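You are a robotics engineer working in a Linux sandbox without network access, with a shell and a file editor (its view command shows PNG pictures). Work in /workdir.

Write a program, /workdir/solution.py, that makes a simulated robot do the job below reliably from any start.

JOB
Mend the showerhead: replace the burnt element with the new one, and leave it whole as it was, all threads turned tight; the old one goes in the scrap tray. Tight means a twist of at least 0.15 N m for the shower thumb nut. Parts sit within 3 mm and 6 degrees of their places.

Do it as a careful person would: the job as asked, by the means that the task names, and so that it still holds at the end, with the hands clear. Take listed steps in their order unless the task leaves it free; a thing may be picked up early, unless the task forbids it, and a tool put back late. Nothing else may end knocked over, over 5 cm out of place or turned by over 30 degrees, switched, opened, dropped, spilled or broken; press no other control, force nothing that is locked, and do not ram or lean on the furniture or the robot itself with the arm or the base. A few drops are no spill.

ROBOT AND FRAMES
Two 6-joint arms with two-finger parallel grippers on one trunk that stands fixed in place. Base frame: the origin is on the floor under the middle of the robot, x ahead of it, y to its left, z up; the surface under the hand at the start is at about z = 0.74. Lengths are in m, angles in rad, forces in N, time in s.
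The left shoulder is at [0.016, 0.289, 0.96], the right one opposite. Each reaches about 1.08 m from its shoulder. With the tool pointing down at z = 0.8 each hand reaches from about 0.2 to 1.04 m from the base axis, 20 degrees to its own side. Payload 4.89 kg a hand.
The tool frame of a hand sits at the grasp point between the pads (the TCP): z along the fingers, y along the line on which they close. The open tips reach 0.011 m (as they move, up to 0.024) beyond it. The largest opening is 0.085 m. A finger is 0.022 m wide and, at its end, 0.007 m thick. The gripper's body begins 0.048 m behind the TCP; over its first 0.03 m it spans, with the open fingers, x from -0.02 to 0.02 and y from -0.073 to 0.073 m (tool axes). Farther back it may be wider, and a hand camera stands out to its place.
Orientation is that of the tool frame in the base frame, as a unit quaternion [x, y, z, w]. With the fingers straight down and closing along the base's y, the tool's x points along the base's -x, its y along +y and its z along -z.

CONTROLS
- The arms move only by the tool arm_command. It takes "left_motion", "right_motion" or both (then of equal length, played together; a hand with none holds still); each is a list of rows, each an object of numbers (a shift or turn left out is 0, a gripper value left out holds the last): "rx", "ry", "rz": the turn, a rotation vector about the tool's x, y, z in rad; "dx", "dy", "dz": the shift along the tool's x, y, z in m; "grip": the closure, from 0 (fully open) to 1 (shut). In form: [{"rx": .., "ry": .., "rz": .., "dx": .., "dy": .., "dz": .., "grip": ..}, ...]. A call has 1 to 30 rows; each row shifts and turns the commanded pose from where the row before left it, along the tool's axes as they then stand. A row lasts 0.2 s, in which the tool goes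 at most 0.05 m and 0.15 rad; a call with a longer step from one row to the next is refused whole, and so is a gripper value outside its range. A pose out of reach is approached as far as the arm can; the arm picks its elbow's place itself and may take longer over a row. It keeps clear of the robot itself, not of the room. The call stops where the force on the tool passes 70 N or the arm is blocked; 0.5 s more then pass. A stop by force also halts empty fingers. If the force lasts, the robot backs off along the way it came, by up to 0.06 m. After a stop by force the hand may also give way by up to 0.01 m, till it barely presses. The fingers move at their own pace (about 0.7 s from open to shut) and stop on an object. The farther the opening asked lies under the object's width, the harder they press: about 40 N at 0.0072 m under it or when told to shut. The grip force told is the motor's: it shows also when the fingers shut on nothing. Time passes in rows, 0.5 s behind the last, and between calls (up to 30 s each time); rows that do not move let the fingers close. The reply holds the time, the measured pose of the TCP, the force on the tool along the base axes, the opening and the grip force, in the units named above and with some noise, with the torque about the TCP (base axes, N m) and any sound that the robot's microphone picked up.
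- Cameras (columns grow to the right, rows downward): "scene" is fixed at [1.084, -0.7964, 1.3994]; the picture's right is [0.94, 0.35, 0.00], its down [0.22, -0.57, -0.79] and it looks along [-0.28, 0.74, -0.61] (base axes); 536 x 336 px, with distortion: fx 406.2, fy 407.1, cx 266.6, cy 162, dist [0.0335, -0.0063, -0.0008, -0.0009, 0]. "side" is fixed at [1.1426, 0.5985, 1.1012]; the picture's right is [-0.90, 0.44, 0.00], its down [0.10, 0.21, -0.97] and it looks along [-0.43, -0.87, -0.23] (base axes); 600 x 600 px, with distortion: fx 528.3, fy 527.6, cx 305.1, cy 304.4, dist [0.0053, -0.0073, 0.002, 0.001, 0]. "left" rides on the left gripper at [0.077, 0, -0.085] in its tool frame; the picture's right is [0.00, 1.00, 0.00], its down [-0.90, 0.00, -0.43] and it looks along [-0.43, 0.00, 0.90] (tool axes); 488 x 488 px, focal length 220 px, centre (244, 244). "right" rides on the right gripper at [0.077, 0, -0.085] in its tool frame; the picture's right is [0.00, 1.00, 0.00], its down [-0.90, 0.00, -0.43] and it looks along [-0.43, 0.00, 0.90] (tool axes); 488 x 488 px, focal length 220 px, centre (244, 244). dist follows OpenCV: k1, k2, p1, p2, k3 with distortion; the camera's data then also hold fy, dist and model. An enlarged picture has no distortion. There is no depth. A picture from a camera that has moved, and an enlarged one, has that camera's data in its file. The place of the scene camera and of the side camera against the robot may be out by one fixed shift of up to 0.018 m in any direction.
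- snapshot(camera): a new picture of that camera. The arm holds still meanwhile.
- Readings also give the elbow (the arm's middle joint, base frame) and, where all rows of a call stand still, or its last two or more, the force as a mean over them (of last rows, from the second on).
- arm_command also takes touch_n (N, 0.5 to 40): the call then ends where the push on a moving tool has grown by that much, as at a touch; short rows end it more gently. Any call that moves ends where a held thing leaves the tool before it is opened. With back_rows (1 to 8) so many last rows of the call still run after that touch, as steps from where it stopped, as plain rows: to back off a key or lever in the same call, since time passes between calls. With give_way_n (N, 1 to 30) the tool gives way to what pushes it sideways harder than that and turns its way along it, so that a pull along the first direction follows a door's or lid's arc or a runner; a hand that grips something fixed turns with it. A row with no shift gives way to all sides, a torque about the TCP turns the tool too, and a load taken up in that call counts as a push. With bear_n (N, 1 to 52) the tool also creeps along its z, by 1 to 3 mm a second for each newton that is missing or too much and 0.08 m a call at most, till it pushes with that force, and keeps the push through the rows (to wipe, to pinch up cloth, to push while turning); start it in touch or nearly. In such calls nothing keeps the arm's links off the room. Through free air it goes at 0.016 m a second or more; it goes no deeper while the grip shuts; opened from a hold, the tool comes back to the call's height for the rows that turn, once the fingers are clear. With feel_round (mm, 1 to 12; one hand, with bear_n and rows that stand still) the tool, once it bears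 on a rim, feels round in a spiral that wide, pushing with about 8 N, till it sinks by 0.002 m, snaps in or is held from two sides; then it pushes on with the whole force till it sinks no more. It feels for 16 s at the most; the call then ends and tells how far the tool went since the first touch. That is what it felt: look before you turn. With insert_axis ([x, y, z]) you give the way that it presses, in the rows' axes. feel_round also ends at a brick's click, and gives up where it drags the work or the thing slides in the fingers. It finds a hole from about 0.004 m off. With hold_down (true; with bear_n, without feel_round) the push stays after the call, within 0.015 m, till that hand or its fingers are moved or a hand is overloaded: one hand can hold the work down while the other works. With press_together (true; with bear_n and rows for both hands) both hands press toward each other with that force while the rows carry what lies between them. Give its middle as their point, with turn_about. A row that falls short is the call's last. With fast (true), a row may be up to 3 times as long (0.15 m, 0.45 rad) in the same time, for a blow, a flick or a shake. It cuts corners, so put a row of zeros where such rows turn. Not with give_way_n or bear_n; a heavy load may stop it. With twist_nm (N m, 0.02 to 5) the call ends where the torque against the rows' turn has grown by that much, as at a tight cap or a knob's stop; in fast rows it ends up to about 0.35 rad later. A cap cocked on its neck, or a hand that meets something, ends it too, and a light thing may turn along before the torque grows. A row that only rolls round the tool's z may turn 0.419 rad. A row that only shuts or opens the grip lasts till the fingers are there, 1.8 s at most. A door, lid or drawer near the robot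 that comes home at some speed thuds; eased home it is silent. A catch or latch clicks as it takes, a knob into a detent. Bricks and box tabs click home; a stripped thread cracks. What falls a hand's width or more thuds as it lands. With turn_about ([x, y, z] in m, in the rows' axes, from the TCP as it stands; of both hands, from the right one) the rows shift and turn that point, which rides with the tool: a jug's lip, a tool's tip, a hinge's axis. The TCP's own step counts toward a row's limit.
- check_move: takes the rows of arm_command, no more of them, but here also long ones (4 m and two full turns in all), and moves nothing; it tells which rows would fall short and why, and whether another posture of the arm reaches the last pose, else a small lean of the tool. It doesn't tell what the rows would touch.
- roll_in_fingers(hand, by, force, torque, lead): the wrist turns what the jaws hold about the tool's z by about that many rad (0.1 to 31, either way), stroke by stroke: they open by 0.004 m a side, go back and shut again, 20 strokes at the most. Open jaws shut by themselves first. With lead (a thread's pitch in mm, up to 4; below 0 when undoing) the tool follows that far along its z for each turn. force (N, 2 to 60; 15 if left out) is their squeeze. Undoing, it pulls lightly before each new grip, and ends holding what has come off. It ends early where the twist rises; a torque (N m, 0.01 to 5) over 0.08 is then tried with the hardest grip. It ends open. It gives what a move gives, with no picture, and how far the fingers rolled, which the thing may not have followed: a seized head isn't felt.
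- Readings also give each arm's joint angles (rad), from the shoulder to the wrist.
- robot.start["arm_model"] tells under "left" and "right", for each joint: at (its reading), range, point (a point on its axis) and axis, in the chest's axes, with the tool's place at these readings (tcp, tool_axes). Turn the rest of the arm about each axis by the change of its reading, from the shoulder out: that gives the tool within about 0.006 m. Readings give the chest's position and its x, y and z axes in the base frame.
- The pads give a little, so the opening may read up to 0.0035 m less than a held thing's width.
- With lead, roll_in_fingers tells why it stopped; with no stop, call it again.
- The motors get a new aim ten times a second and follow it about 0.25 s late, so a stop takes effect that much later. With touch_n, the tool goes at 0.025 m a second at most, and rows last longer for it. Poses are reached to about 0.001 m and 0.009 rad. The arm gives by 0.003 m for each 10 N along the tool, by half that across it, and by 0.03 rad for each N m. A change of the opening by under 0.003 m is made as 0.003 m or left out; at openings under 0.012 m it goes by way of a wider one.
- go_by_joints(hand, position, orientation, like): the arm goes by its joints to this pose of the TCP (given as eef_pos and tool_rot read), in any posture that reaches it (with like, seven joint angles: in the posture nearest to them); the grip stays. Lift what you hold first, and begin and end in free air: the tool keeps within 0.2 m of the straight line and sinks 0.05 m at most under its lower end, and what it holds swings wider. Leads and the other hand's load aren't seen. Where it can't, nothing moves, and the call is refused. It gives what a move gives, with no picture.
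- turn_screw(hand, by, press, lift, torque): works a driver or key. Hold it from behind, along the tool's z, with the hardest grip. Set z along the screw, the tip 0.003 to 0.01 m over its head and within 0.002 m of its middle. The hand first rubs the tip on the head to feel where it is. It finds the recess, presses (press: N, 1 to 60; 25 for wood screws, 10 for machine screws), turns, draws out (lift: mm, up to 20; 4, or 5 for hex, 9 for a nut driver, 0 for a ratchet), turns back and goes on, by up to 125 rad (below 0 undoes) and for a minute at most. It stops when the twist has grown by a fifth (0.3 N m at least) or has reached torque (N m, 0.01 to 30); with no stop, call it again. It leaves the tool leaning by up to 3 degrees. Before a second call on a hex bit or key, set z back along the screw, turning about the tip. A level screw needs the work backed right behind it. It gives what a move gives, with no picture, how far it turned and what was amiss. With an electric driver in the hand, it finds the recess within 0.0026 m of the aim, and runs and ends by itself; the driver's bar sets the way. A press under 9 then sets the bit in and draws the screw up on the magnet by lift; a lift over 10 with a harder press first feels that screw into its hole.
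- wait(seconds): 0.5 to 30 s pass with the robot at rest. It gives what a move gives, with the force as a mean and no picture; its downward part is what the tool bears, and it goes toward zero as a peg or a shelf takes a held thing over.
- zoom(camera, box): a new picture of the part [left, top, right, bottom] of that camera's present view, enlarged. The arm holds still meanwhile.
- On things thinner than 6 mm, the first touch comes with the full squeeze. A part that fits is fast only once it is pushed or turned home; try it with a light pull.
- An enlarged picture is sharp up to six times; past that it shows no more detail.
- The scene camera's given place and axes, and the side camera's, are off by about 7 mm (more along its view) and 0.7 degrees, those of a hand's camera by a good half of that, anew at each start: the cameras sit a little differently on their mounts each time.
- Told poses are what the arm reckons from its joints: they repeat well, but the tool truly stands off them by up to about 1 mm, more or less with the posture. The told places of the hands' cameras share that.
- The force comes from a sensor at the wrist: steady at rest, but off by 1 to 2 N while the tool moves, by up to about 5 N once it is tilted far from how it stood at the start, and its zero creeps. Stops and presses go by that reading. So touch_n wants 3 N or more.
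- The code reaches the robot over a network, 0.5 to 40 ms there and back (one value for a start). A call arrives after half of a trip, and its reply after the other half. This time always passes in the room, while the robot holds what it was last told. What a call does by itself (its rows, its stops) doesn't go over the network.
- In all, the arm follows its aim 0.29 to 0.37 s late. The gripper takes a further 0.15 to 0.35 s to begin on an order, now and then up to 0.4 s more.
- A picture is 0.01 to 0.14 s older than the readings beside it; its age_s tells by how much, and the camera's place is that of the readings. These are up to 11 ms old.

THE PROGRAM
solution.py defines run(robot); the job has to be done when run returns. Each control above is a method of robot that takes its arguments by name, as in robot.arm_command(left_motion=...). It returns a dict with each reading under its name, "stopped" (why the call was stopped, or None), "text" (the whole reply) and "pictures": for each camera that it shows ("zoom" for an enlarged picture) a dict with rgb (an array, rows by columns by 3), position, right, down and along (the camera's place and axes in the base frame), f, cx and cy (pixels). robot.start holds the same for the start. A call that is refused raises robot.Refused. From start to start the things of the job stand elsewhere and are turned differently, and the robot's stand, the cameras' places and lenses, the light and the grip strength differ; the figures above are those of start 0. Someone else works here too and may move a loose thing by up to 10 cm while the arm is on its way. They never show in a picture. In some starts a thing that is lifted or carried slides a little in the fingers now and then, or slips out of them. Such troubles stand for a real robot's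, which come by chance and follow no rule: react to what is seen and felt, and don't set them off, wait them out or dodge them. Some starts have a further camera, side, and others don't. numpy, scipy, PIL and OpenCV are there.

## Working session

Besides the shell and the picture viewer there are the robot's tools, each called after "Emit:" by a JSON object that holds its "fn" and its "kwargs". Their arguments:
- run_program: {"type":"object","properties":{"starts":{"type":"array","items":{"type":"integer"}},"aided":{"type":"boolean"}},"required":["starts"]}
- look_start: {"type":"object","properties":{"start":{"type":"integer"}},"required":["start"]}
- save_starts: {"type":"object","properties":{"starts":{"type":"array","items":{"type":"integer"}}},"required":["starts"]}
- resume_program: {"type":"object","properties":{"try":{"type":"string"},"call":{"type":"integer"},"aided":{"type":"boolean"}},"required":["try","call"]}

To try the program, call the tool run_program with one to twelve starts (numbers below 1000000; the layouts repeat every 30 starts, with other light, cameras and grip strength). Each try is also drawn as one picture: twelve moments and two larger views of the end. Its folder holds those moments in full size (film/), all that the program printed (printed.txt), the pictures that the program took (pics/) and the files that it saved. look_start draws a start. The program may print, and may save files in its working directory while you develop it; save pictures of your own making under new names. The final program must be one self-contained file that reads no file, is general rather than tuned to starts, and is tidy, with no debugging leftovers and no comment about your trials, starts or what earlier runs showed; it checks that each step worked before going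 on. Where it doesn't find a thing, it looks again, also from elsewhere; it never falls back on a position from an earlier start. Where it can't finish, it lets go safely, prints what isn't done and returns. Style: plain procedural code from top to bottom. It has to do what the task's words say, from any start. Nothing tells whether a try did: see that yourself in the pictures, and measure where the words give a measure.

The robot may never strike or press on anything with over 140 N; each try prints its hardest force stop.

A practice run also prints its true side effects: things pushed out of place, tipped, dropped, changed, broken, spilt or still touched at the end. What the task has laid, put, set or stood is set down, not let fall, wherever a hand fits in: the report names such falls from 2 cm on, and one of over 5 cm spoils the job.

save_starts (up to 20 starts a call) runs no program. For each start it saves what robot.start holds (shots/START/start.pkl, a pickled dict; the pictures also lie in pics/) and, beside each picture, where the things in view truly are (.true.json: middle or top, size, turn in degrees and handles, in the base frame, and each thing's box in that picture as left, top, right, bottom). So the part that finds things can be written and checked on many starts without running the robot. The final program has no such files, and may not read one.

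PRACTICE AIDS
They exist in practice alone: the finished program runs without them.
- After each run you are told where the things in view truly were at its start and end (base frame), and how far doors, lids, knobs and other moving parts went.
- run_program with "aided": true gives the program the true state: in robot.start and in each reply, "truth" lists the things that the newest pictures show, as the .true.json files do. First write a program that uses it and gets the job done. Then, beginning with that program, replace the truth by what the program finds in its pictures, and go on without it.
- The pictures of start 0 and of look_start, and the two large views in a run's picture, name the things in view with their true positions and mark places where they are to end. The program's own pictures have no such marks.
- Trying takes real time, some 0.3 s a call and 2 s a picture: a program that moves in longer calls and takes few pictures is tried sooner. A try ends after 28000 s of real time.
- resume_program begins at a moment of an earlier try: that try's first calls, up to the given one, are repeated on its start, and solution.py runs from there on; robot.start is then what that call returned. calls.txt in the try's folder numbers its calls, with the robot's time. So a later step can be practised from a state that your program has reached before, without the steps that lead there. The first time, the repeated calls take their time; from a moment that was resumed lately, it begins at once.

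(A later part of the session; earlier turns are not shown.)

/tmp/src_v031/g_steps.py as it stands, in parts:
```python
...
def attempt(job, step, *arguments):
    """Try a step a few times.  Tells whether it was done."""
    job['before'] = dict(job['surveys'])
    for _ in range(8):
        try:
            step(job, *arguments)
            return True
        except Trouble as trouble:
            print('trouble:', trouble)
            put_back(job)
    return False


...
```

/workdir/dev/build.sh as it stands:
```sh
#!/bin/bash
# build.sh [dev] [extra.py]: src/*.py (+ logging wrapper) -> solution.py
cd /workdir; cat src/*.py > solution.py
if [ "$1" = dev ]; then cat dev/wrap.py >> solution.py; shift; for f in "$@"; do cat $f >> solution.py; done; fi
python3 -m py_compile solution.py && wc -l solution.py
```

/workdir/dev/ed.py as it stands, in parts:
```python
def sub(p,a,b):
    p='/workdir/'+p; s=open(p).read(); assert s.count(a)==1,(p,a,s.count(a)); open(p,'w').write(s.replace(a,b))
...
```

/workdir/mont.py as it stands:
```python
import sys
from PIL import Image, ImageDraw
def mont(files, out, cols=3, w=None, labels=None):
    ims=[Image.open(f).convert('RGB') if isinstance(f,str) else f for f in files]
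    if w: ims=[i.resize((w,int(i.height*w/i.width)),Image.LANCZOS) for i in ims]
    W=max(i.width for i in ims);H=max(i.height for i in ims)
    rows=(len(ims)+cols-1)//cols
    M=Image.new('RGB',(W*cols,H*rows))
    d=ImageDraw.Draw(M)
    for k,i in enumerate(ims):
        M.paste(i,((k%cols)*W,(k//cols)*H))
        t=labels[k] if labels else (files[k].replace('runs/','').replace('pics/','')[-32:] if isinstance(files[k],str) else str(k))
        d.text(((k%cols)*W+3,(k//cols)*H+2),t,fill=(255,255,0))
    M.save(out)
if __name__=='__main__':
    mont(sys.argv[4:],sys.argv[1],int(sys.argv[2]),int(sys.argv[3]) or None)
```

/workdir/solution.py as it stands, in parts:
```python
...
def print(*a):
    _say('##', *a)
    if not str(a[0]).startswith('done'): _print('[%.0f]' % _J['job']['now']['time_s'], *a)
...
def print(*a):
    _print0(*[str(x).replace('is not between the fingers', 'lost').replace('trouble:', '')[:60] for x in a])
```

```bash
cd /workdir && export PYTHONPATH=$PYTHONPATH:/workdir:/workdir/dev && head -30 dev/vis.py && cat dev/ed.py && time python3 dev/t_inbody.py 031
```

```text
import pickle, json, time, sys
from PIL import Image
from mont import mont
import glob
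for _f in sorted(glob.glob('/workdir/src/*.py')): exec(compile(open(_f).read(), _f, 'exec'))
np.set_printoptions(precision=4,suppress=True,linewidth=170)
def load(f):
    p=json.load(open(f+'.json')); p={k:(np.array(v) if isinstance(v,list) else v) for k,v in p.items()}
    p['rgb']=np.array(Image.open(f+'.png').convert('RGB')); return p
def overlay(view,name,foot,axes,scale=1):
    im=cv2.resize(view['picture']['rgb'],None,fx=scale,fy=scale,interpolation=cv2.INTER_CUBIC)
    if name=='rose': P=HOLES
    else:
        sh=SHAPES[name]; E=sh['keys'] if name=='nut' else np.r_[sh['rings'],sh.get('keys',np.zeros((0,6)))]
        P,_=visible_edges(view,name,E,foot,axes)
    for u in project(view,P@axes.T+foot): cv2.circle(im,tuple(int(q) for q in (u+0.5)*scale),1,(0,255,0),-1)
    return Image.fromarray(im)
def yawof(a): return np.degrees(np.arctan2(a[1,0],a[0,0]))
def tiltof(a): return np.degrees(np.arccos(min(1,a[2,2])))
import os
def fits_of(run):
    F=pickle.load(open(f'/workdir/runs/{run}/fits.pkl','rb'))
    files=sorted(f for f in glob.glob(f'/workdir/runs/{run}/pics/*.png') if not os.path.basename(f).startswith('000_'))
    files.sort(key=lambda f:int(os.path.basename(f).split('_')[0]))
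    assert len(files)==len(F),(len(files),len(F))
    for e,f in zip(F,files): e['file']=f; e['run']=run
    return F
def view_of(e):
    pic=dict(e['pic'],rgb=np.array(Image.open(e['file']).convert('RGB')))
    return make_view(pic,e['fix'],[finger_blocker(*e['pose'],e['gap'])])
def sub(p,a,b):
    p='/workdir/'+p; s=open(p).read(); assert s.count(a)==1,(p,a,s.count(a)); open(p,'w').write(s.replace(a,b))
def cut(p,a,b,new):
    p='/workdir/'+p; s=open(p).read(); i=s.index(a); j=s.index(b,i) if b else len(s); open(p,'w').write(s[:i]+new+s[j:])
241 288 q0.29 r36 z43 ang71 tilt93 plate6 yaw-97 lean49 tipz51 rod [11. 33.]  [-0.3 -0.1  0.3]  0.0221 OK
242 280 q0.25 r37 z44 ang69 tilt96 plate5 yaw70 lean-32 tipz47 rod [-14. -35.]  [-0.9  0.3  1.6]  0.0221 OK
242 438 q0.13 r41 z46 ang142 tilt108 plate66 yaw-69 lean-31 tipz82 rod [ 32. -25.]  [ 0.6 -3.2  0.5]  None  the fingers met somethi
242 562 q0.10 r37 z47 ang-45 tilt83 plate20 yaw-68 lean49 tipz51 rod [ 26. -26.]  [-0.2  4.   0.8]  0.0231 OK
244 287 q0.25 r39 z44 ang87 tilt95 plate4 yaw-97 lean49 tipz51 rod [ 2. 38.]  [-2.2  0.5  0.6]  0.022 OK
244 357 q0.16 r37 z45 ang137 tilt93 plate20 yaw-10 lean40 tipz96 rod [-27.  25.]  [ 0.4 -0.2  1.9]  None  the fingers met somethi
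244 388 q0.19 r37 z45 ang136 tilt97 plate22 yaw168 lean-15 tipz71 rod [ 25. -25.]  [-0.1 -0.2  2.1]  None  the fingers met somethi
244 484 q0.15 r36 z41 ang134 tilt92 plate87 yaw168 lean-32 tipz92 rod [ 25. -26.]  [ 1.6 -1.  -2.5]  None  the fingers met somethi
245 180 q0.64 r193 z32 ang153 tilt1 plate0 yaw-90 lean-0 tipz71 rod [0. 0.]  [ 0.9 -0.5  0. ]  0.0456 OK
245 308 q0.29 r36 z43 ang62 tilt92 plate14 yaw-80 lean49 tipz50 rod [16. 32.]  [-0.3  0.3  1.4]  0.0219 OK
245 410 q0.07 r33 z34 ang159 tilt117 plate2 yaw7 lean26 tipz45 rod [-30.  12.]  [-45.3  29.8 -17. None  the fingers met somethi
245 472 q0.08 r31 z38 ang159 tilt119 plate9 yaw7 lean26 tipz48 rod [-29.  11.]  [-43.6  30.  -13. 0.0016  the new element lost
245 536 q0.07 r34 z38 ang170 tilt123 plate5 yaw-160 lean-0 tipz40 rod [43. -6.]  [-54.7  14.2  -7. 0.0  the new element lost
245 567 q0.08 r29 z38 ang61 tilt89 plate0 yaw-92 lean49 tipz50 rod [14. 26.]  [-51.3  17.3  -7. 0.0  the new element lost
245 599 q0.16 r41 z46 ang-3 tilt58 plate0 yaw-54 lean40 tipz45 rod [48. -2.]  [-0.8 -0.4  0.4]  0.0235 OK
247 169 q0.65 r182 z32 ang179 tilt1 plate0 yaw-90 lean-0 tipz71 rod [ 0. -1.]  [ 0.8 -0.6  0.3]  0.0455 OK
247 297 q0.20 r32 z46 ang79 tilt114 plate58 yaw151 lean-14 tipz46 rod [ -8. -32.]  [-0.3 -0.5 -0.7]  0.0229 OK
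247 368 q0.43 r29 z47 ang140 tilt2 plate2 yaw24 lean0 tipz49 rod [-28.   7.]  [ 0.  -0.5  1.3]  0.0216 OK
247 436 q0.28 r31 z49 ang106 tilt111 plate69 yaw168 lean14 tipz102 rod [  5. -30.]  [ 0.9 -0.1  2. ]  None  the fingers met somethi
249 286 q0.25 r39 z41 ang76 tilt95 plate0 yaw-100 lean49 tipz50 rod [ 9. 37.]  [-0.9  0.7 -0.7]  0.022 OK
249 356 q0.19 r40 z46 ang40 tilt67 plate12 yaw-86 lean49 tipz50 rod [29. 26.]  [0.7 0.1 1. ] til 0.0236  the new element lost
249 389 q0.24 r26 z42 ang-150 tilt88 plate13 yaw-107 lean-31 tipz47 rod [21. 13.]  [-0.4  1.2  1.2]  0.0223 OK
249 460 q0.32 r26 z41 ang70 tilt92 plate0 yaw-95 lean49 tipz101 rod [ 9. 24.]  [ 0.9  0.6 -0. ]  None  the fingers met somethi
250 319 q0.24 r39 z50 ang54 tilt87 plate3 yaw-87 lean48 tipz50 rod [23. 32.]  [0.1 1.1 2.6] til 0.0223 OK
250 389 q0.07 r42 z46 ang26 tilt81 plate29 yaw-109 lean48 tipz51 rod [37. 18.]  [-0.  -1.8 -0.1]  0.0238  the new element lost
250 422 q0.16 r36 z42 ang-157 tilt94 plate3 yaw-105 lean-32 tipz47 rod [32. 14.]  [-0.2  0.7 -2.6]  0.0216 OK
250 586 q0.24 r38 z44 ang66 tilt91 plate16 yaw-86 lean48 tipz51 rod [15. 35.]  [-0.8 -0.5  1.1]  0.022 OK
251 329 q0.15 r38 z42 ang-54 tilt87 plate0 yaw-102 lean49 tipz51 rod [ 22. -31.]  [ 2.9  0.4 -2.3]  0.0236 OK
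251 557 q0.08 r34 z34 ang164 tilt81 plate37 yaw14 lean14 tipz43 rod [-30.   9.]  [-37.2  29.9 -17. None  the fingers met somethi
251 624 q0.06 r34 z36 ang162 tilt79 plate38 yaw11 lean14 tipz46 rod [-31.  10.]  [-37.9  34.9 -15. 0.0  the new element lost
254 286 q0.16 r41 z42 ang34 tilt81 plate6 yaw-79 lean49 tipz51 rod [33. 22.]  [-3.5  3.4 -4.8]  0.0232 OK
255 156 q0.64 r187 z32 ang-110 tilt1 plate0 yaw-90 lean0 tipz71 rod [-0.  0.]  [-0.1 -0.1  0.3]  0.0477 OK
255 284 q0.14 r41 z47 ang-11 tilt76 plate75 yaw-81 lean48 tipz51 rod [40. -8.]  [-0.7 -1.6  0.7]  0.0237 OK
258 308 q0.49 r29 z46 ang143 tilt1 plate1 yaw-149 lean-0 tipz47 rod [ 26. -10.]  [ 0.4 -0.3  0. ]  0.0212 OK
258 453 q0.31 r41 z46 ang122 tilt106 plate41 yaw160 lean-14 tipz71 rod [ 20. -35.]  [ 0.4  0.2 -0.6]  None  the fingers met somethi
260 287 q0.33 r31 z47 ang105 tilt111 plate69 yaw155 lean-32 tipz107 rod [  7. -31.]  [ 0.2 -0.2 -0.1]  None  the fingers met somethi
260 383 q0.34 r31 z47 ang106 tilt111 plate69 yaw156 lean-32 tipz108 rod [  9. -30.]  [ 0.2 -0.1 -0.1]  None  the fingers met somethi
260 479 q0.34 r31 z47 ang107 tilt111 plate69 yaw156 lean-32 tipz107 rod [  8. -30.]  [-0.2  0.1 -0.2]  None  the fingers met somethi
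real	0m0.593s
user	0m0.696s
sys	0m0.071s
```

```bash
cd /workdir && export PYTHONPATH=$PYTHONPATH:/workdir:/workdir/dev && python3 - <<'E'
from ed import *
sub('src/g_steps.py',"""        except Trouble as trouble:
            print('trouble:', trouble)""","""        except (Trouble, ValueError, cv2.error) as trouble:     # the last two: a picture that makes no sense
            print('trouble:', trouble)""")
E
dev/build.sh && awk 'length>120{print FILENAME": "FNR}' solution.py; python3 -m pyflakes solution.py 2>&1 | head; python3 - <<'E'
import ast,collections
src=open('/workdir/solution.py').read(); t=ast.parse(src)
names=collections.Counter(n.id for n in ast.walk(t) if isinstance(n,ast.Name) and isinstance(n.ctx,ast.Load))
for n in t.body:
    if isinstance(n,ast.FunctionDef):
        if not names[n.name]: print('unused fn',n.name)
        loads={x.id for x in ast.walk(n) if isinstance(x,ast.Name) and isinstance(x.ctx,ast.Load)}
        st={x.id for x in ast.walk(n) if isinstance(x,ast.Name) and isinstance(x.ctx,ast.Store)}|{a.arg for a in n.args.args}
        u=st-loads-{'_'}
        if u: print(n.name,'unused',u)
    if isinstance(n,ast.Assign):
        for x in ast.walk(n.targets[0]):
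            if isinstance(x,ast.Name) and not names[x.id]: print('unused const',x.id)
E
grep -n "truth\|open(\|pickle" solution.py
```

```text
1468 solution.py
python3.13: No module named pyflakes
unused fn run
```

```bash
cd /workdir && dev/build.sh dev && cp -r src /tmp/src_v032
```

```text
1532 solution.py
```

Emit:
{"fn": "run_program", "kwargs": {"starts": [270,271,272,273,274,275,276,277,278,279,280,281], "aided": false}}

```text
start 270: the program ran to its end; ended at 712 s after 474 calls; force stops 0; side effects: none; picture: runs/032_start270/film.png
truly, at the start (base frame, m): showerhead body middle [0.86, -0.098, 0.802], turned 105.0 degrees; new element middle [0.822, -0.428, 0.764], turned 159.0 degrees; spray rose middle [0.869, -0.133, 0.814], turned 105.0 degrees; red sealing washer middle [0.869, -0.133, 0.848], turned 105.0 degrees; shower thumb nut middle [0.869, -0.133, 0.859], turned 105.0 degrees; shower scrap top [0.735, 0.09, 0.752], turned 90.0 degrees; showerhead leaflet middle [0.548, -0.112, 0.873], turned 90.0 degrees; scrap tray middle [0.735, 0.09, 0.759], turned 90.0 degrees
truly, at the end (base frame, m): showerhead body middle [0.861, -0.097, 0.802], turned 104.0 degrees; new element middle [0.87, -0.133, 0.794], turned 105.0 degrees; spray rose middle [0.871, -0.133, 0.814], turned 105.0 degrees; red sealing washer middle [0.87, -0.133, 0.848], turned 111.0 degrees; shower thumb nut middle [0.87, -0.133, 0.859], turned -117.0 degrees; burnt element middle [0.735, 0.09, 0.768], turned 111.0 degrees; shower scrap top [0.736, 0.09, 0.752], turned 90.0 degrees
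end at 712.4 calls 474

start 271: the program ran to its end; ended at 827 s after 540 calls; force stops 0; side effects: none; picture: runs/032_start271/film.png
truly, at the start (base frame, m): showerhead body middle [0.867, -0.155, 0.802], turned 110.0 degrees; new element middle [0.647, -0.348, 0.764], turned -20.0 degrees; spray rose middle [0.88, -0.19, 0.814], turned 110.0 degrees; red sealing washer middle [0.88, -0.19, 0.848], turned 110.0 degrees; shower thumb nut middle [0.88, -0.19, 0.859], turned 110.0 degrees; shower scrap top [0.695, 0.154, 0.752], turned 89.0 degrees; scrap tray middle [0.695, 0.154, 0.759], turned 89.0 degrees; showerhead leaflet middle [0.503, -0.15, 0.873], turned 90.0 degrees; red t-shirt middle [0.824, 0.407, 0.772], its own corners (two of the hem, then the upper outer ends) [[0.842, 0.416, 0.761], [0.821, 0.422, 0.741], [0.805, 0.347, 0.741], [0.8, 0.512, 0.747]], the middle of its top edge [0.762, 0.411, 0.741], 19% lying open; repair board middle [0.776, -0.137, 0.744], turned 89.0 degrees
truly, at the end (base frame, m): showerhead body middle [0.869, -0.155, 0.802], turned 109.0 degrees; new element middle [0.882, -0.191, 0.794], turned -70.0 degrees; spray rose middle [0.882, -0.191, 0.814], turned 111.0 degrees; red sealing washer middle [0.882, -0.19, 0.848], turned 110.0 degrees; shower thumb nut middle [0.882, -0.19, 0.859], turned -108.0 degrees; burnt element middle [0.695, 0.155, 0.768], turned 113.0 degrees; shower scrap top [0.695, 0.154, 0.752], turned 89.0 degrees; showerhead leaflet middle [0.503, -0.15, 0.873], turned 90.0 degrees
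[247] trouble: the spreader is not between the fingers
[352] trouble: the new element is not between the fingers
[770] trouble: the burnt element is not between the fingers
end at 826.7 calls 540

start 272: the program ran to its end; ended at 773 s after 491 calls; force stops 0; side effects: none; picture: runs/032_start272/film.png
truly, at the start (base frame, m): showerhead body middle [0.769, -0.102, 0.802], turned 76.0 degrees; new element middle [0.745, -0.263, 0.764], turned 64.0 degrees; spray rose middle [0.76, -0.138, 0.814], turned 76.0 degrees; red sealing washer middle [0.76, -0.138, 0.848], turned 76.0 degrees; shower thumb nut middle [0.76, -0.138, 0.859], turned 76.0 degrees; shower scrap top [0.704, 0.242, 0.752], turned 90.0 degrees; showerhead leaflet middle [0.501, -0.075, 0.873], turned 91.0 degrees; scrap tray middle [0.704, 0.242, 0.759], turned 90.0 degrees; repair board middle [0.787, -0.049, 0.744], turned 90.0 degrees
truly, at the end (base frame, m): showerhead body middle [0.773, -0.103, 0.802], turned 73.0 degrees; new element middle [0.762, -0.138, 0.794], turned 75.0 degrees; spray rose middle [0.762, -0.139, 0.814], turned 72.0 degrees; red sealing washer middle [0.763, -0.139, 0.848], turned 66.0 degrees; shower thumb nut middle [0.762, -0.138, 0.859], turned -144.0 degrees; burnt element middle [0.705, 0.242, 0.768], turned 68.0 degrees; shower scrap top [0.705, 0.242, 0.752], turned 90.0 degrees
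end at 772.7 calls 491

start 273: the program ran to its end; ended at 740 s after 474 calls; force stops 0; side effects: none; picture: runs/032_start273/film.png
truly, at the start (base frame, m): showerhead body middle [0.863, -0.161, 0.802], turned 95.0 degrees; new element middle [0.754, -0.134, 0.764], turned -29.0 degrees; spray rose middle [0.866, -0.197, 0.814], turned 95.0 degrees; red sealing washer middle [0.866, -0.197, 0.848], turned 95.0 degrees; shower thumb nut middle [0.866, -0.197, 0.859], turned 95.0 degrees; shower scrap top [0.693, 0.203, 0.752], turned 90.0 degrees; showerhead leaflet middle [0.501, -0.085, 0.873], turned 89.0 degrees; scrap tray middle [0.693, 0.203, 0.759], turned 90.0 degrees
truly, at the end (base frame, m): showerhead body middle [0.864, -0.161, 0.802], turned 95.0 degrees; new element middle [0.867, -0.198, 0.794], turned -86.0 degrees; spray rose middle [0.868, -0.198, 0.814], turned 95.0 degrees; red sealing washer middle [0.866, -0.198, 0.848], turned 98.0 degrees; shower thumb nut middle [0.867, -0.198, 0.859], turned -125.0 degrees; burnt element middle [0.697, 0.209, 0.768], turned 112.0 degrees; shower scrap top [0.693, 0.203, 0.752], turned 90.0 degrees
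end at 739.7 calls 474

start 274: the program ran to its end; ended at 747 s after 488 calls; force stops 0; side effects: none; picture: runs/032_start274/film.png
truly, at the start (base frame, m): showerhead body middle [0.73, -0.119, 0.802], turned 127.0 degrees; new element middle [0.737, -0.31, 0.764], turned -59.0 degrees; spray rose middle [0.753, -0.149, 0.814], turned 127.0 degrees; red sealing washer middle [0.753, -0.149, 0.848], turned 127.0 degrees; shower thumb nut middle [0.753, -0.149, 0.859], turned 127.0 degrees; shower scrap top [0.701, 0.144, 0.752], turned 89.0 degrees; showerhead leaflet middle [0.503, -0.15, 0.873], turned 90.0 degrees; scrap tray middle [0.701, 0.144, 0.759], turned 89.0 degrees; repair board middle [0.78, -0.148, 0.744], turned 89.0 degrees
truly, at the end (base frame, m): showerhead body middle [0.732, -0.119, 0.802], turned 126.0 degrees; new element middle [0.753, -0.148, 0.794], turned -55.0 degrees; spray rose middle [0.753, -0.148, 0.814], turned 125.0 degrees; red sealing washer middle [0.753, -0.149, 0.848], turned 122.0 degrees; shower thumb nut middle [0.753, -0.149, 0.859], turned -94.0 degrees; burnt element middle [0.701, 0.146, 0.768], turned 112.0 degrees; shower scrap top [0.702, 0.144, 0.752], turned 89.0 degrees; showerhead leaflet middle [0.503, -0.15, 0.873], turned 90.0 degrees
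end at 747.1 calls 488

start 275: the program ran to its end; ended at 779 s after 504 calls; force stops 0; side effects: none; picture: runs/032_start275/film.png
truly, at the start (base frame, m): showerhead body middle [0.768, -0.226, 0.802], turned 117.0 degrees; new element middle [0.713, -0.387, 0.764], turned -58.0 degrees; spray rose middle [0.785, -0.259, 0.814], turned 117.0 degrees; red sealing washer middle [0.785, -0.259, 0.848], turned 117.0 degrees; shower thumb nut middle [0.785, -0.259, 0.859], turned 117.0 degrees; shower scrap top [0.737, 0.055, 0.752], turned 91.0 degrees; showerhead leaflet middle [0.547, -0.217, 0.873], turned 91.0 degrees; scrap tray middle [0.737, 0.055, 0.759], turned 91.0 degrees
truly, at the end (base frame, m): showerhead body middle [0.771, -0.223, 0.802], turned 114.0 degrees; new element middle [0.786, -0.257, 0.794], turned -67.0 degrees; spray rose middle [0.787, -0.257, 0.814], turned 110.0 degrees; red sealing washer middle [0.786, -0.257, 0.848], turned 108.0 degrees; shower thumb nut middle [0.786, -0.257, 0.859], turned -104.0 degrees; burnt element middle [0.737, 0.056, 0.768], turned 113.0 degrees; shower scrap top [0.737, 0.055, 0.752], turned 91.0 degrees; showerhead leaflet middle [0.547, -0.217, 0.873], turned 91.0 degrees
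[414] trouble: the spreader is not between the fingers
end at 779.5 calls 504

start 276: the program ran to its end; ended at 744 s after 487 calls; force stops 0; side effects: none; picture: runs/032_start276/film.png
truly, at the start (base frame, m): showerhead body middle [0.867, -0.078, 0.802], turned 114.0 degrees; new element middle [0.747, -0.158, 0.764], turned -106.0 degrees; spray rose middle [0.882, -0.112, 0.814], turned 114.0 degrees; red sealing washer middle [0.882, -0.112, 0.848], turned 114.0 degrees; shower thumb nut middle [0.882, -0.112, 0.859], turned 114.0 degrees; shower scrap top [0.693, 0.198, 0.752], turned 91.0 degrees; showerhead leaflet middle [0.5, -0.099, 0.873], turned 90.0 degrees; scrap tray middle [0.693, 0.198, 0.759], turned 91.0 degrees; red t-shirt middle [0.824, 0.457, 0.772], its own corners (two of the hem, then the upper outer ends) [[0.842, 0.466, 0.761], [0.821, 0.472, 0.741], [0.805, 0.397, 0.741], [0.8, 0.562, 0.747]], the middle of its top edge [0.762, 0.461, 0.741], 19% lying open; repair board middle [0.784, -0.09, 0.744], turned 91.0 degrees
truly, at the end (base frame, m): showerhead body middle [0.853, -0.085, 0.802], turned 114.0 degrees; new element middle [0.867, -0.119, 0.794], turned -68.0 degrees; spray rose middle [0.868, -0.119, 0.814], turned 112.0 degrees; red sealing washer middle [0.868, -0.118, 0.848], turned 111.0 degrees; shower thumb nut middle [0.868, -0.119, 0.859], turned -108.0 degrees; burnt element middle [0.695, 0.202, 0.768], turned 112.0 degrees; shower scrap top [0.693, 0.198, 0.752], turned 91.0 degrees
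end at 744.0 calls 487

start 277: the program ran to its end; ended at 752 s after 474 calls; force stops 0; side effects: none; picture: runs/032_start277/film.png
truly, at the start (base frame, m): showerhead body middle [0.803, -0.143, 0.802], turned 107.0 degrees; new element middle [0.864, -0.402, 0.764], turned -154.0 degrees; spray rose middle [0.814, -0.178, 0.814], turned 107.0 degrees; red sealing washer middle [0.814, -0.178, 0.848], turned 107.0 degrees; shower thumb nut middle [0.814, -0.178, 0.859], turned 107.0 degrees; shower scrap top [0.739, 0.099, 0.752], turned 91.0 degrees; showerhead leaflet middle [0.553, -0.2, 0.873], turned 90.0 degrees; scrap tray middle [0.739, 0.099, 0.759], turned 91.0 degrees
truly, at the end (base frame, m): showerhead body middle [0.803, -0.142, 0.802], turned 105.0 degrees; new element middle [0.812, -0.178, 0.794], turned 105.0 degrees; spray rose middle [0.812, -0.178, 0.814], turned 108.0 degrees; red sealing washer middle [0.812, -0.177, 0.848], turned 101.0 degrees; shower thumb nut middle [0.812, -0.178, 0.859], turned -111.0 degrees; burnt element middle [0.739, 0.1, 0.768], turned 112.0 degrees; shower scrap top [0.739, 0.099, 0.752], turned 91.0 degrees; showerhead leaflet middle [0.553, -0.2, 0.873], turned 90.0 degrees
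end at 752.3 calls 474

start 278: the program ran to its end; ended at 762 s after 497 calls; force stops 0; side effects: none; picture: runs/032_start278/film.png
truly, at the start (base frame, m): showerhead body middle [0.852, -0.162, 0.802], turned 66.0 degrees; new element middle [0.719, -0.24, 0.764], turned 81.0 degrees; spray rose middle [0.837, -0.196, 0.814], turned 66.0 degrees; red sealing washer middle [0.837, -0.196, 0.848], turned 66.0 degrees; shower thumb nut middle [0.837, -0.196, 0.859], turned 66.0 degrees; shower scrap top [0.696, 0.038, 0.752], turned 90.0 degrees; showerhead leaflet middle [0.503, -0.25, 0.873], turned 90.0 degrees; scrap tray middle [0.696, 0.038, 0.759], turned 90.0 degrees; red t-shirt middle [0.824, 0.307, 0.772], its own corners (two of the hem, then the upper outer ends) [[0.842, 0.316, 0.761], [0.821, 0.322, 0.741], [0.805, 0.247, 0.741], [0.8, 0.412, 0.747]], the middle of its top edge [0.762, 0.311, 0.741], 19% lying open
truly, at the end (base frame, m): showerhead body middle [0.852, -0.163, 0.802], turned 67.0 degrees; new element middle [0.836, -0.197, 0.794], turned 67.0 degrees; spray rose middle [0.837, -0.197, 0.814], turned 67.0 degrees; red sealing washer middle [0.837, -0.197, 0.848], turned 68.0 degrees; shower thumb nut middle [0.837, -0.197, 0.859], turned -153.0 degrees; burnt element middle [0.696, 0.039, 0.768], turned 68.0 degrees; shower scrap top [0.697, 0.038, 0.752], turned 90.0 degrees; showerhead leaflet middle [0.503, -0.25, 0.873], turned 90.0 degrees
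[335] trouble: the new element is not between the fingers
end at 762.2 calls 497

start 279: the program ran to its end; ended at 750 s after 497 calls; force stops 0; side effects: none; picture: runs/032_start279/film.png
truly, at the start (base frame, m): showerhead body middle [0.746, -0.085, 0.802], turned 121.0 degrees; new element middle [0.705, -0.31, 0.764], turned -128.0 degrees; spray rose middle [0.765, -0.117, 0.814], turned 121.0 degrees; red sealing washer middle [0.765, -0.117, 0.848], turned 121.0 degrees; shower thumb nut middle [0.765, -0.117, 0.859], turned 121.0 degrees; shower scrap top [0.694, 0.157, 0.752], turned 91.0 degrees; showerhead leaflet middle [0.5, -0.175, 0.873], turned 89.0 degrees; scrap tray middle [0.694, 0.157, 0.759], turned 91.0 degrees; red t-shirt middle [0.824, 0.407, 0.772], its own corners (two of the hem, then the upper outer ends) [[0.842, 0.416, 0.761], [0.821, 0.422, 0.741], [0.805, 0.347, 0.741], [0.8, 0.512, 0.747]], the middle of its top edge [0.762, 0.411, 0.741], 19% lying open
truly, at the end (base frame, m): showerhead body middle [0.747, -0.084, 0.802], turned 122.0 degrees; new element middle [0.766, -0.115, 0.794], turned -58.0 degrees; spray rose middle [0.766, -0.115, 0.814], turned 119.0 degrees; red sealing washer middle [0.767, -0.115, 0.848], turned 112.0 degrees; shower thumb nut middle [0.766, -0.116, 0.859], turned -95.0 degrees; burnt element middle [0.696, 0.158, 0.768], turned 112.0 degrees; shower scrap top [0.695, 0.157, 0.752], turned 91.0 degrees; showerhead leaflet middle [0.5, -0.175, 0.873], turned 89.0 degrees
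[409] trouble: the spreader is not between the fingers
end at 749.6 calls 497

start 280: the program ran to its end; ended at 732 s after 468 calls; force stops 0; side effects: none; picture: runs/032_start280/film.png
truly, at the start (base frame, m): showerhead body middle [0.855, -0.443, 0.802], turned 84.0 degrees; new element middle [0.73, -0.453, 0.764], turned 116.0 degrees; spray rose middle [0.851, -0.48, 0.814], turned 84.0 degrees; red sealing washer middle [0.851, -0.48, 0.848], turned 84.0 degrees; shower thumb nut middle [0.851, -0.48, 0.859], turned 84.0 degrees; shower scrap top [0.735, 0.04, 0.752], turned 90.0 degrees; showerhead leaflet middle [0.553, -0.25, 0.873], turned 90.0 degrees; scrap tray middle [0.735, 0.04, 0.759], turned 90.0 degrees
truly, at the end (base frame, m): showerhead body middle [0.857, -0.444, 0.802], turned 84.0 degrees; new element middle [0.854, -0.481, 0.794], turned 84.0 degrees; spray rose middle [0.854, -0.481, 0.814], turned 84.0 degrees; red sealing washer middle [0.853, -0.481, 0.848], turned 82.0 degrees; shower thumb nut middle [0.853, -0.481, 0.859], turned -137.0 degrees; burnt element middle [0.735, 0.04, 0.768], turned 68.0 degrees; shower scrap top [0.735, 0.04, 0.752], turned 90.0 degrees; showerhead leaflet middle [0.553, -0.25, 0.873], turned 90.0 degrees
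end at 731.9 calls 468

start 281: the program ran to its end; ended at 726 s after 476 calls; force stops 0; side effects: none; picture: runs/032_start281/film.png
truly, at the start (base frame, m): showerhead body middle [0.832, -0.113, 0.802], turned 95.0 degrees; new element middle [0.786, -0.303, 0.764], turned -17.0 degrees; spray rose middle [0.835, -0.149, 0.814], turned 95.0 degrees; red sealing washer middle [0.835, -0.149, 0.848], turned 95.0 degrees; shower thumb nut middle [0.835, -0.149, 0.859], turned 95.0 degrees; shower scrap top [0.688, 0.125, 0.752], turned 91.0 degrees; scrap tray middle [0.688, 0.125, 0.759], turned 91.0 degrees; showerhead leaflet middle [0.503, -0.15, 0.873], turned 90.0 degrees
truly, at the end (base frame, m): showerhead body middle [0.834, -0.113, 0.802], turned 94.0 degrees; new element middle [0.837, -0.15, 0.794], turned -86.0 degrees; spray rose middle [0.837, -0.151, 0.814], turned 94.0 degrees; red sealing washer middle [0.836, -0.151, 0.848], turned 101.0 degrees; shower thumb nut middle [0.837, -0.15, 0.859], turned -125.0 degrees; burnt element middle [0.688, 0.125, 0.768], turned 112.0 degrees; shower scrap top [0.688, 0.125, 0.752], turned 91.0 degrees; showerhead leaflet middle [0.503, -0.15, 0.873], turned 90.0 degrees
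end at 726.3 calls 476
```

View /workdir/runs/032_start271/film.png

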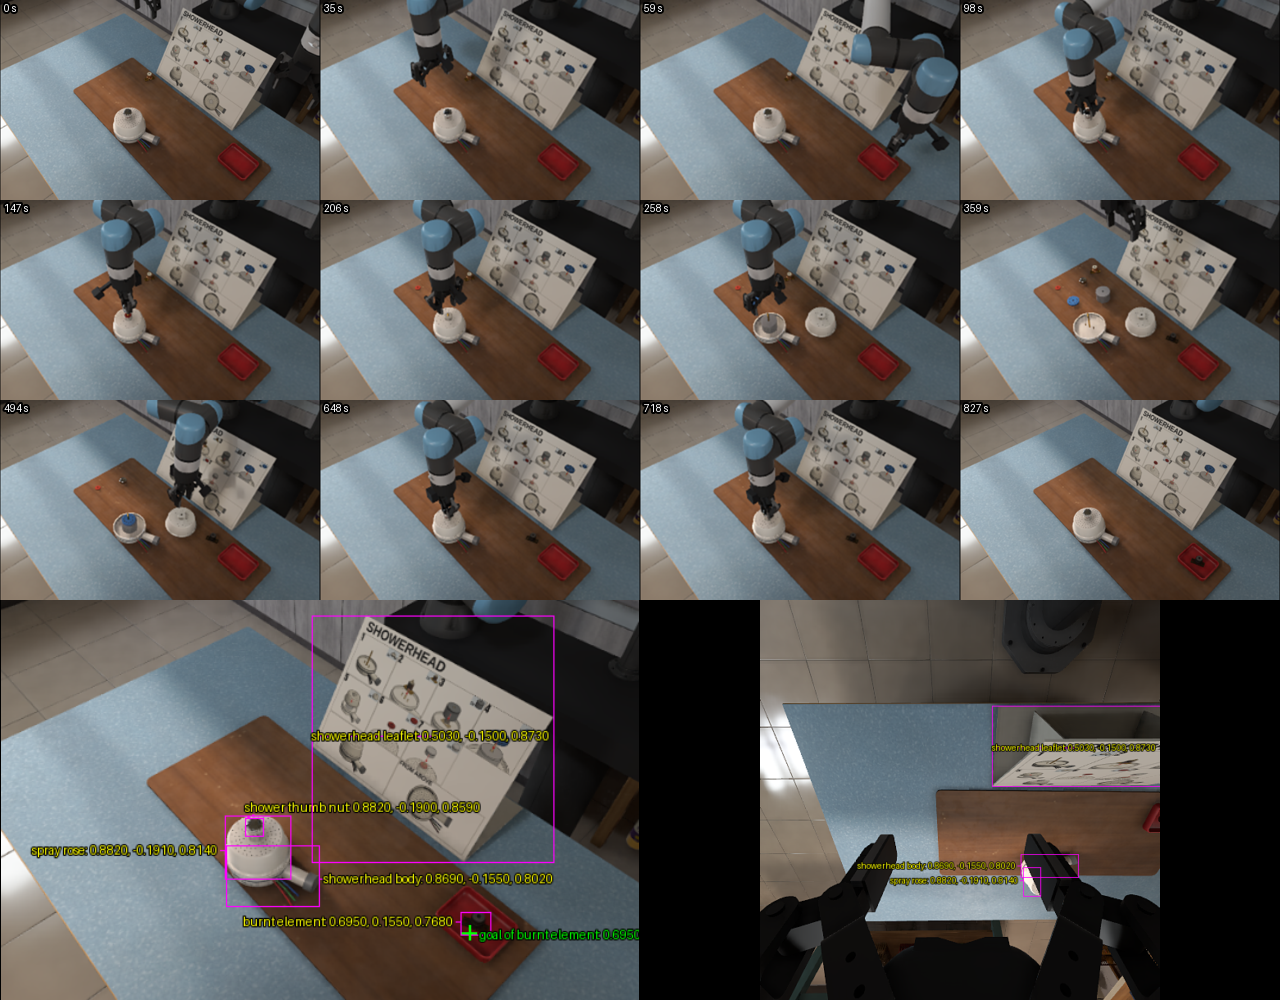

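```bash
cd /workdir && export PYTHONPATH=$PYTHONPATH:/workdir:/workdir/dev && cat dev/t_tight.py | head -30; python3 dev/t_tight.py 032 2>&1 | tail -14; grep -h "anyhow\|##" runs/032_start271/log.txt | cut -c1-170
```

```text
import re,sys,glob
for r in sorted(glob.glob('/workdir/runs/%s*'%sys.argv[1])):
    L=open(r+'/log.txt').read().split('\n')
    try: j=[i for i,l in enumerate(L) if 'done: tighten' in l][0]
    except IndexError: continue
    i=max(k for k in range(j) if 'twist_nm' in L[k]); out=[]; y0=None
    for l in L[i:j-2]:
        m=re.search(r'r \[([^]]*)\] \[([^]]*)\] F \[([^]]*)\] Mz (\S+) gap (\S+)',l)
        if not m: continue
        y=float(m.group(2).split()[0]); y0=y if y0 is None else y0
        out.append('%d:%02d'%(y0-y,round(100*float(m.group(4)))))
    nut=[re.search(r'yaw (\S+) tilt \d+ t',l).group(1) for l in L if 'fit nut' in l and 'err' in l]
    print(r[-12:],'stop at %.0f'%y0,' '.join(out),'| nut yaws',*nut)
032_start270 stop at 13 0:-7 0:00 0:00 1:10 4:16 6:17 8:14 10:21 13:22 15:24 17:20 19:26 22:27 24:30 26:33 27:18 27:01 27:02 | nut yaws
032_start271 stop at 8 0:-9 0:-3 1:08 3:08 6:10 8:14 8:07 10:12 12:14 15:16 17:21 19:21 22:25 24:26 26:25 29:21 31:20 33:17 36:15 38:22 38:17 40:22 42:29 42:18 | nut yaws
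032_start272 stop at 18 0:-6 0:02 1:08 4:10 6:08 8:07 10:09 13:13 15:15 17:10 20:15 20:08 22:14 24:16 27:13 29:14 29:10 31:18 34:17 36:18 38:19 40:19 43:26 45:27 47:27 47:15 50:24 52:32 52:03 | nut yaws
032_start273 stop at 9 0:-5 0:-4 1:09 4:13 6:11 8:18 10:16 13:19 13:12 15:22 17:25 20:26 22:29 24:36 25:10 | nut yaws
032_start274 stop at 18 0:-2 0:01 1:10 4:07 6:09 8:11 11:14 13:15 15:20 17:13 20:14 22:14 24:19 27:21 29:20 31:20 33:20 36:30 38:29 40:33 41:11 | nut yaws
032_start275 stop at 6 0:-8 0:-4 1:09 3:10 6:12 8:13 10:14 10:06 13:17 15:17 17:20 17:07 19:22 21:21 24:23 26:29 27:00 | nut yaws
032_start276 stop at 17 0:-6 0:01 2:08 4:09 6:11 8:13 10:12 13:14 15:20 17:18 20:24 22:23 24:24 27:27 29:26 31:31 31:14 | nut yaws
032_start277 stop at 5 0:-10 0:-3 1:13 3:15 6:14 8:19 10:19 13:23 15:26 17:25 19:31 20:12 | nut yaws
032_start278 stop at 12 0:-10 0:-6 1:05 4:08 6:05 8:10 10:12 12:11 15:12 17:15 19:17 22:19 24:21 26:24 28:27 29:09 | nut yaws
032_start279 stop at 16 0:-10 0:-4 1:11 4:12 6:13 8:15 10:17 13:18 15:24 17:23 20:21 22:20 24:20 24:12 27:14 29:21 31:24 33:24 36:31 36:09 | nut yaws
032_start280 stop at -14 0:-6 0:-2 2:12 4:09 6:15 8:19 11:20 13:18 15:18 17:20 18:14 20:23 22:25 24:26 26:28 29:30 29:18 29:03 | nut yaws
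032_start281 stop at 24 0:-5 0:-3 2:08 4:07 6:08 8:13 11:09 13:13 15:14 17:14 20:18 22:16 22:13 24:23 27:21 29:22 31:24 34:28 34:08 | nut yaws
  37.9 ## done: measure the showerhead
  53.6 ## done: find the scrap tray
  67.4 ## done: find the new element
 163.8 ## done: take off the nut
 193.2 ## done: take off the washer
 223.4 ## done: take off the rose
 247.2 ## trouble: the spreader is not between the fingers
 267.9 ## done: take off the spreader
 299.2 ## done: take off the chamber
 332.9 ## done: take off the burnt element
 351.9 ## trouble: the new element is not between the fingers
 408.0 ## done: fit the new element
 447.4 ## done: fit the chamber
 482.6 ## done: fit the spreader
 523.6 ## done: fit the rose
 557.2 ## done: fit the washer
 607.5 ## done: fit the nut
 740.0 ## done: tighten the nut
 751.2 ## done: check that it is whole
 769.9 ## trouble: the burnt element is not between the fingers
 822.9 ## done: scrap the burnt element
```

```bash
cd /workdir && dev/build.sh && cp solution.py /tmp/solution_v032.py && tail -20 solution.py
```

```text
1468 solution.py
        except (Trouble, ValueError, cv2.error) as trouble:     # the last two: a picture that makes no sense
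            print('trouble:', trouble)
            put_back(job)
    return False


def run(robot):
    job = begin(robot)
    steps = [('measure the showerhead', calibrate), ('find the scrap tray', find_tray),
             ('find the new element', find_loose, 'new element')]
    steps += [(f'take off the {name}', take_off, name) for name in job['fitted'][::-1]]
    steps += [(f'fit the {name}', put_on, name) for name in ['new element'] + COVERS]
    steps += [('tighten the nut', tighten_nut), ('check that it is whole', check_whole),
              ('scrap the burnt element', scrap)]
    while steps and attempt(job, *steps[0][1:]):
        print('done:', steps.pop(0)[0])
    for hand in BASES:
        attempt(job, rest, hand)
    if steps:
        print('not done:', '; '.join(step[0] for step in steps))
```

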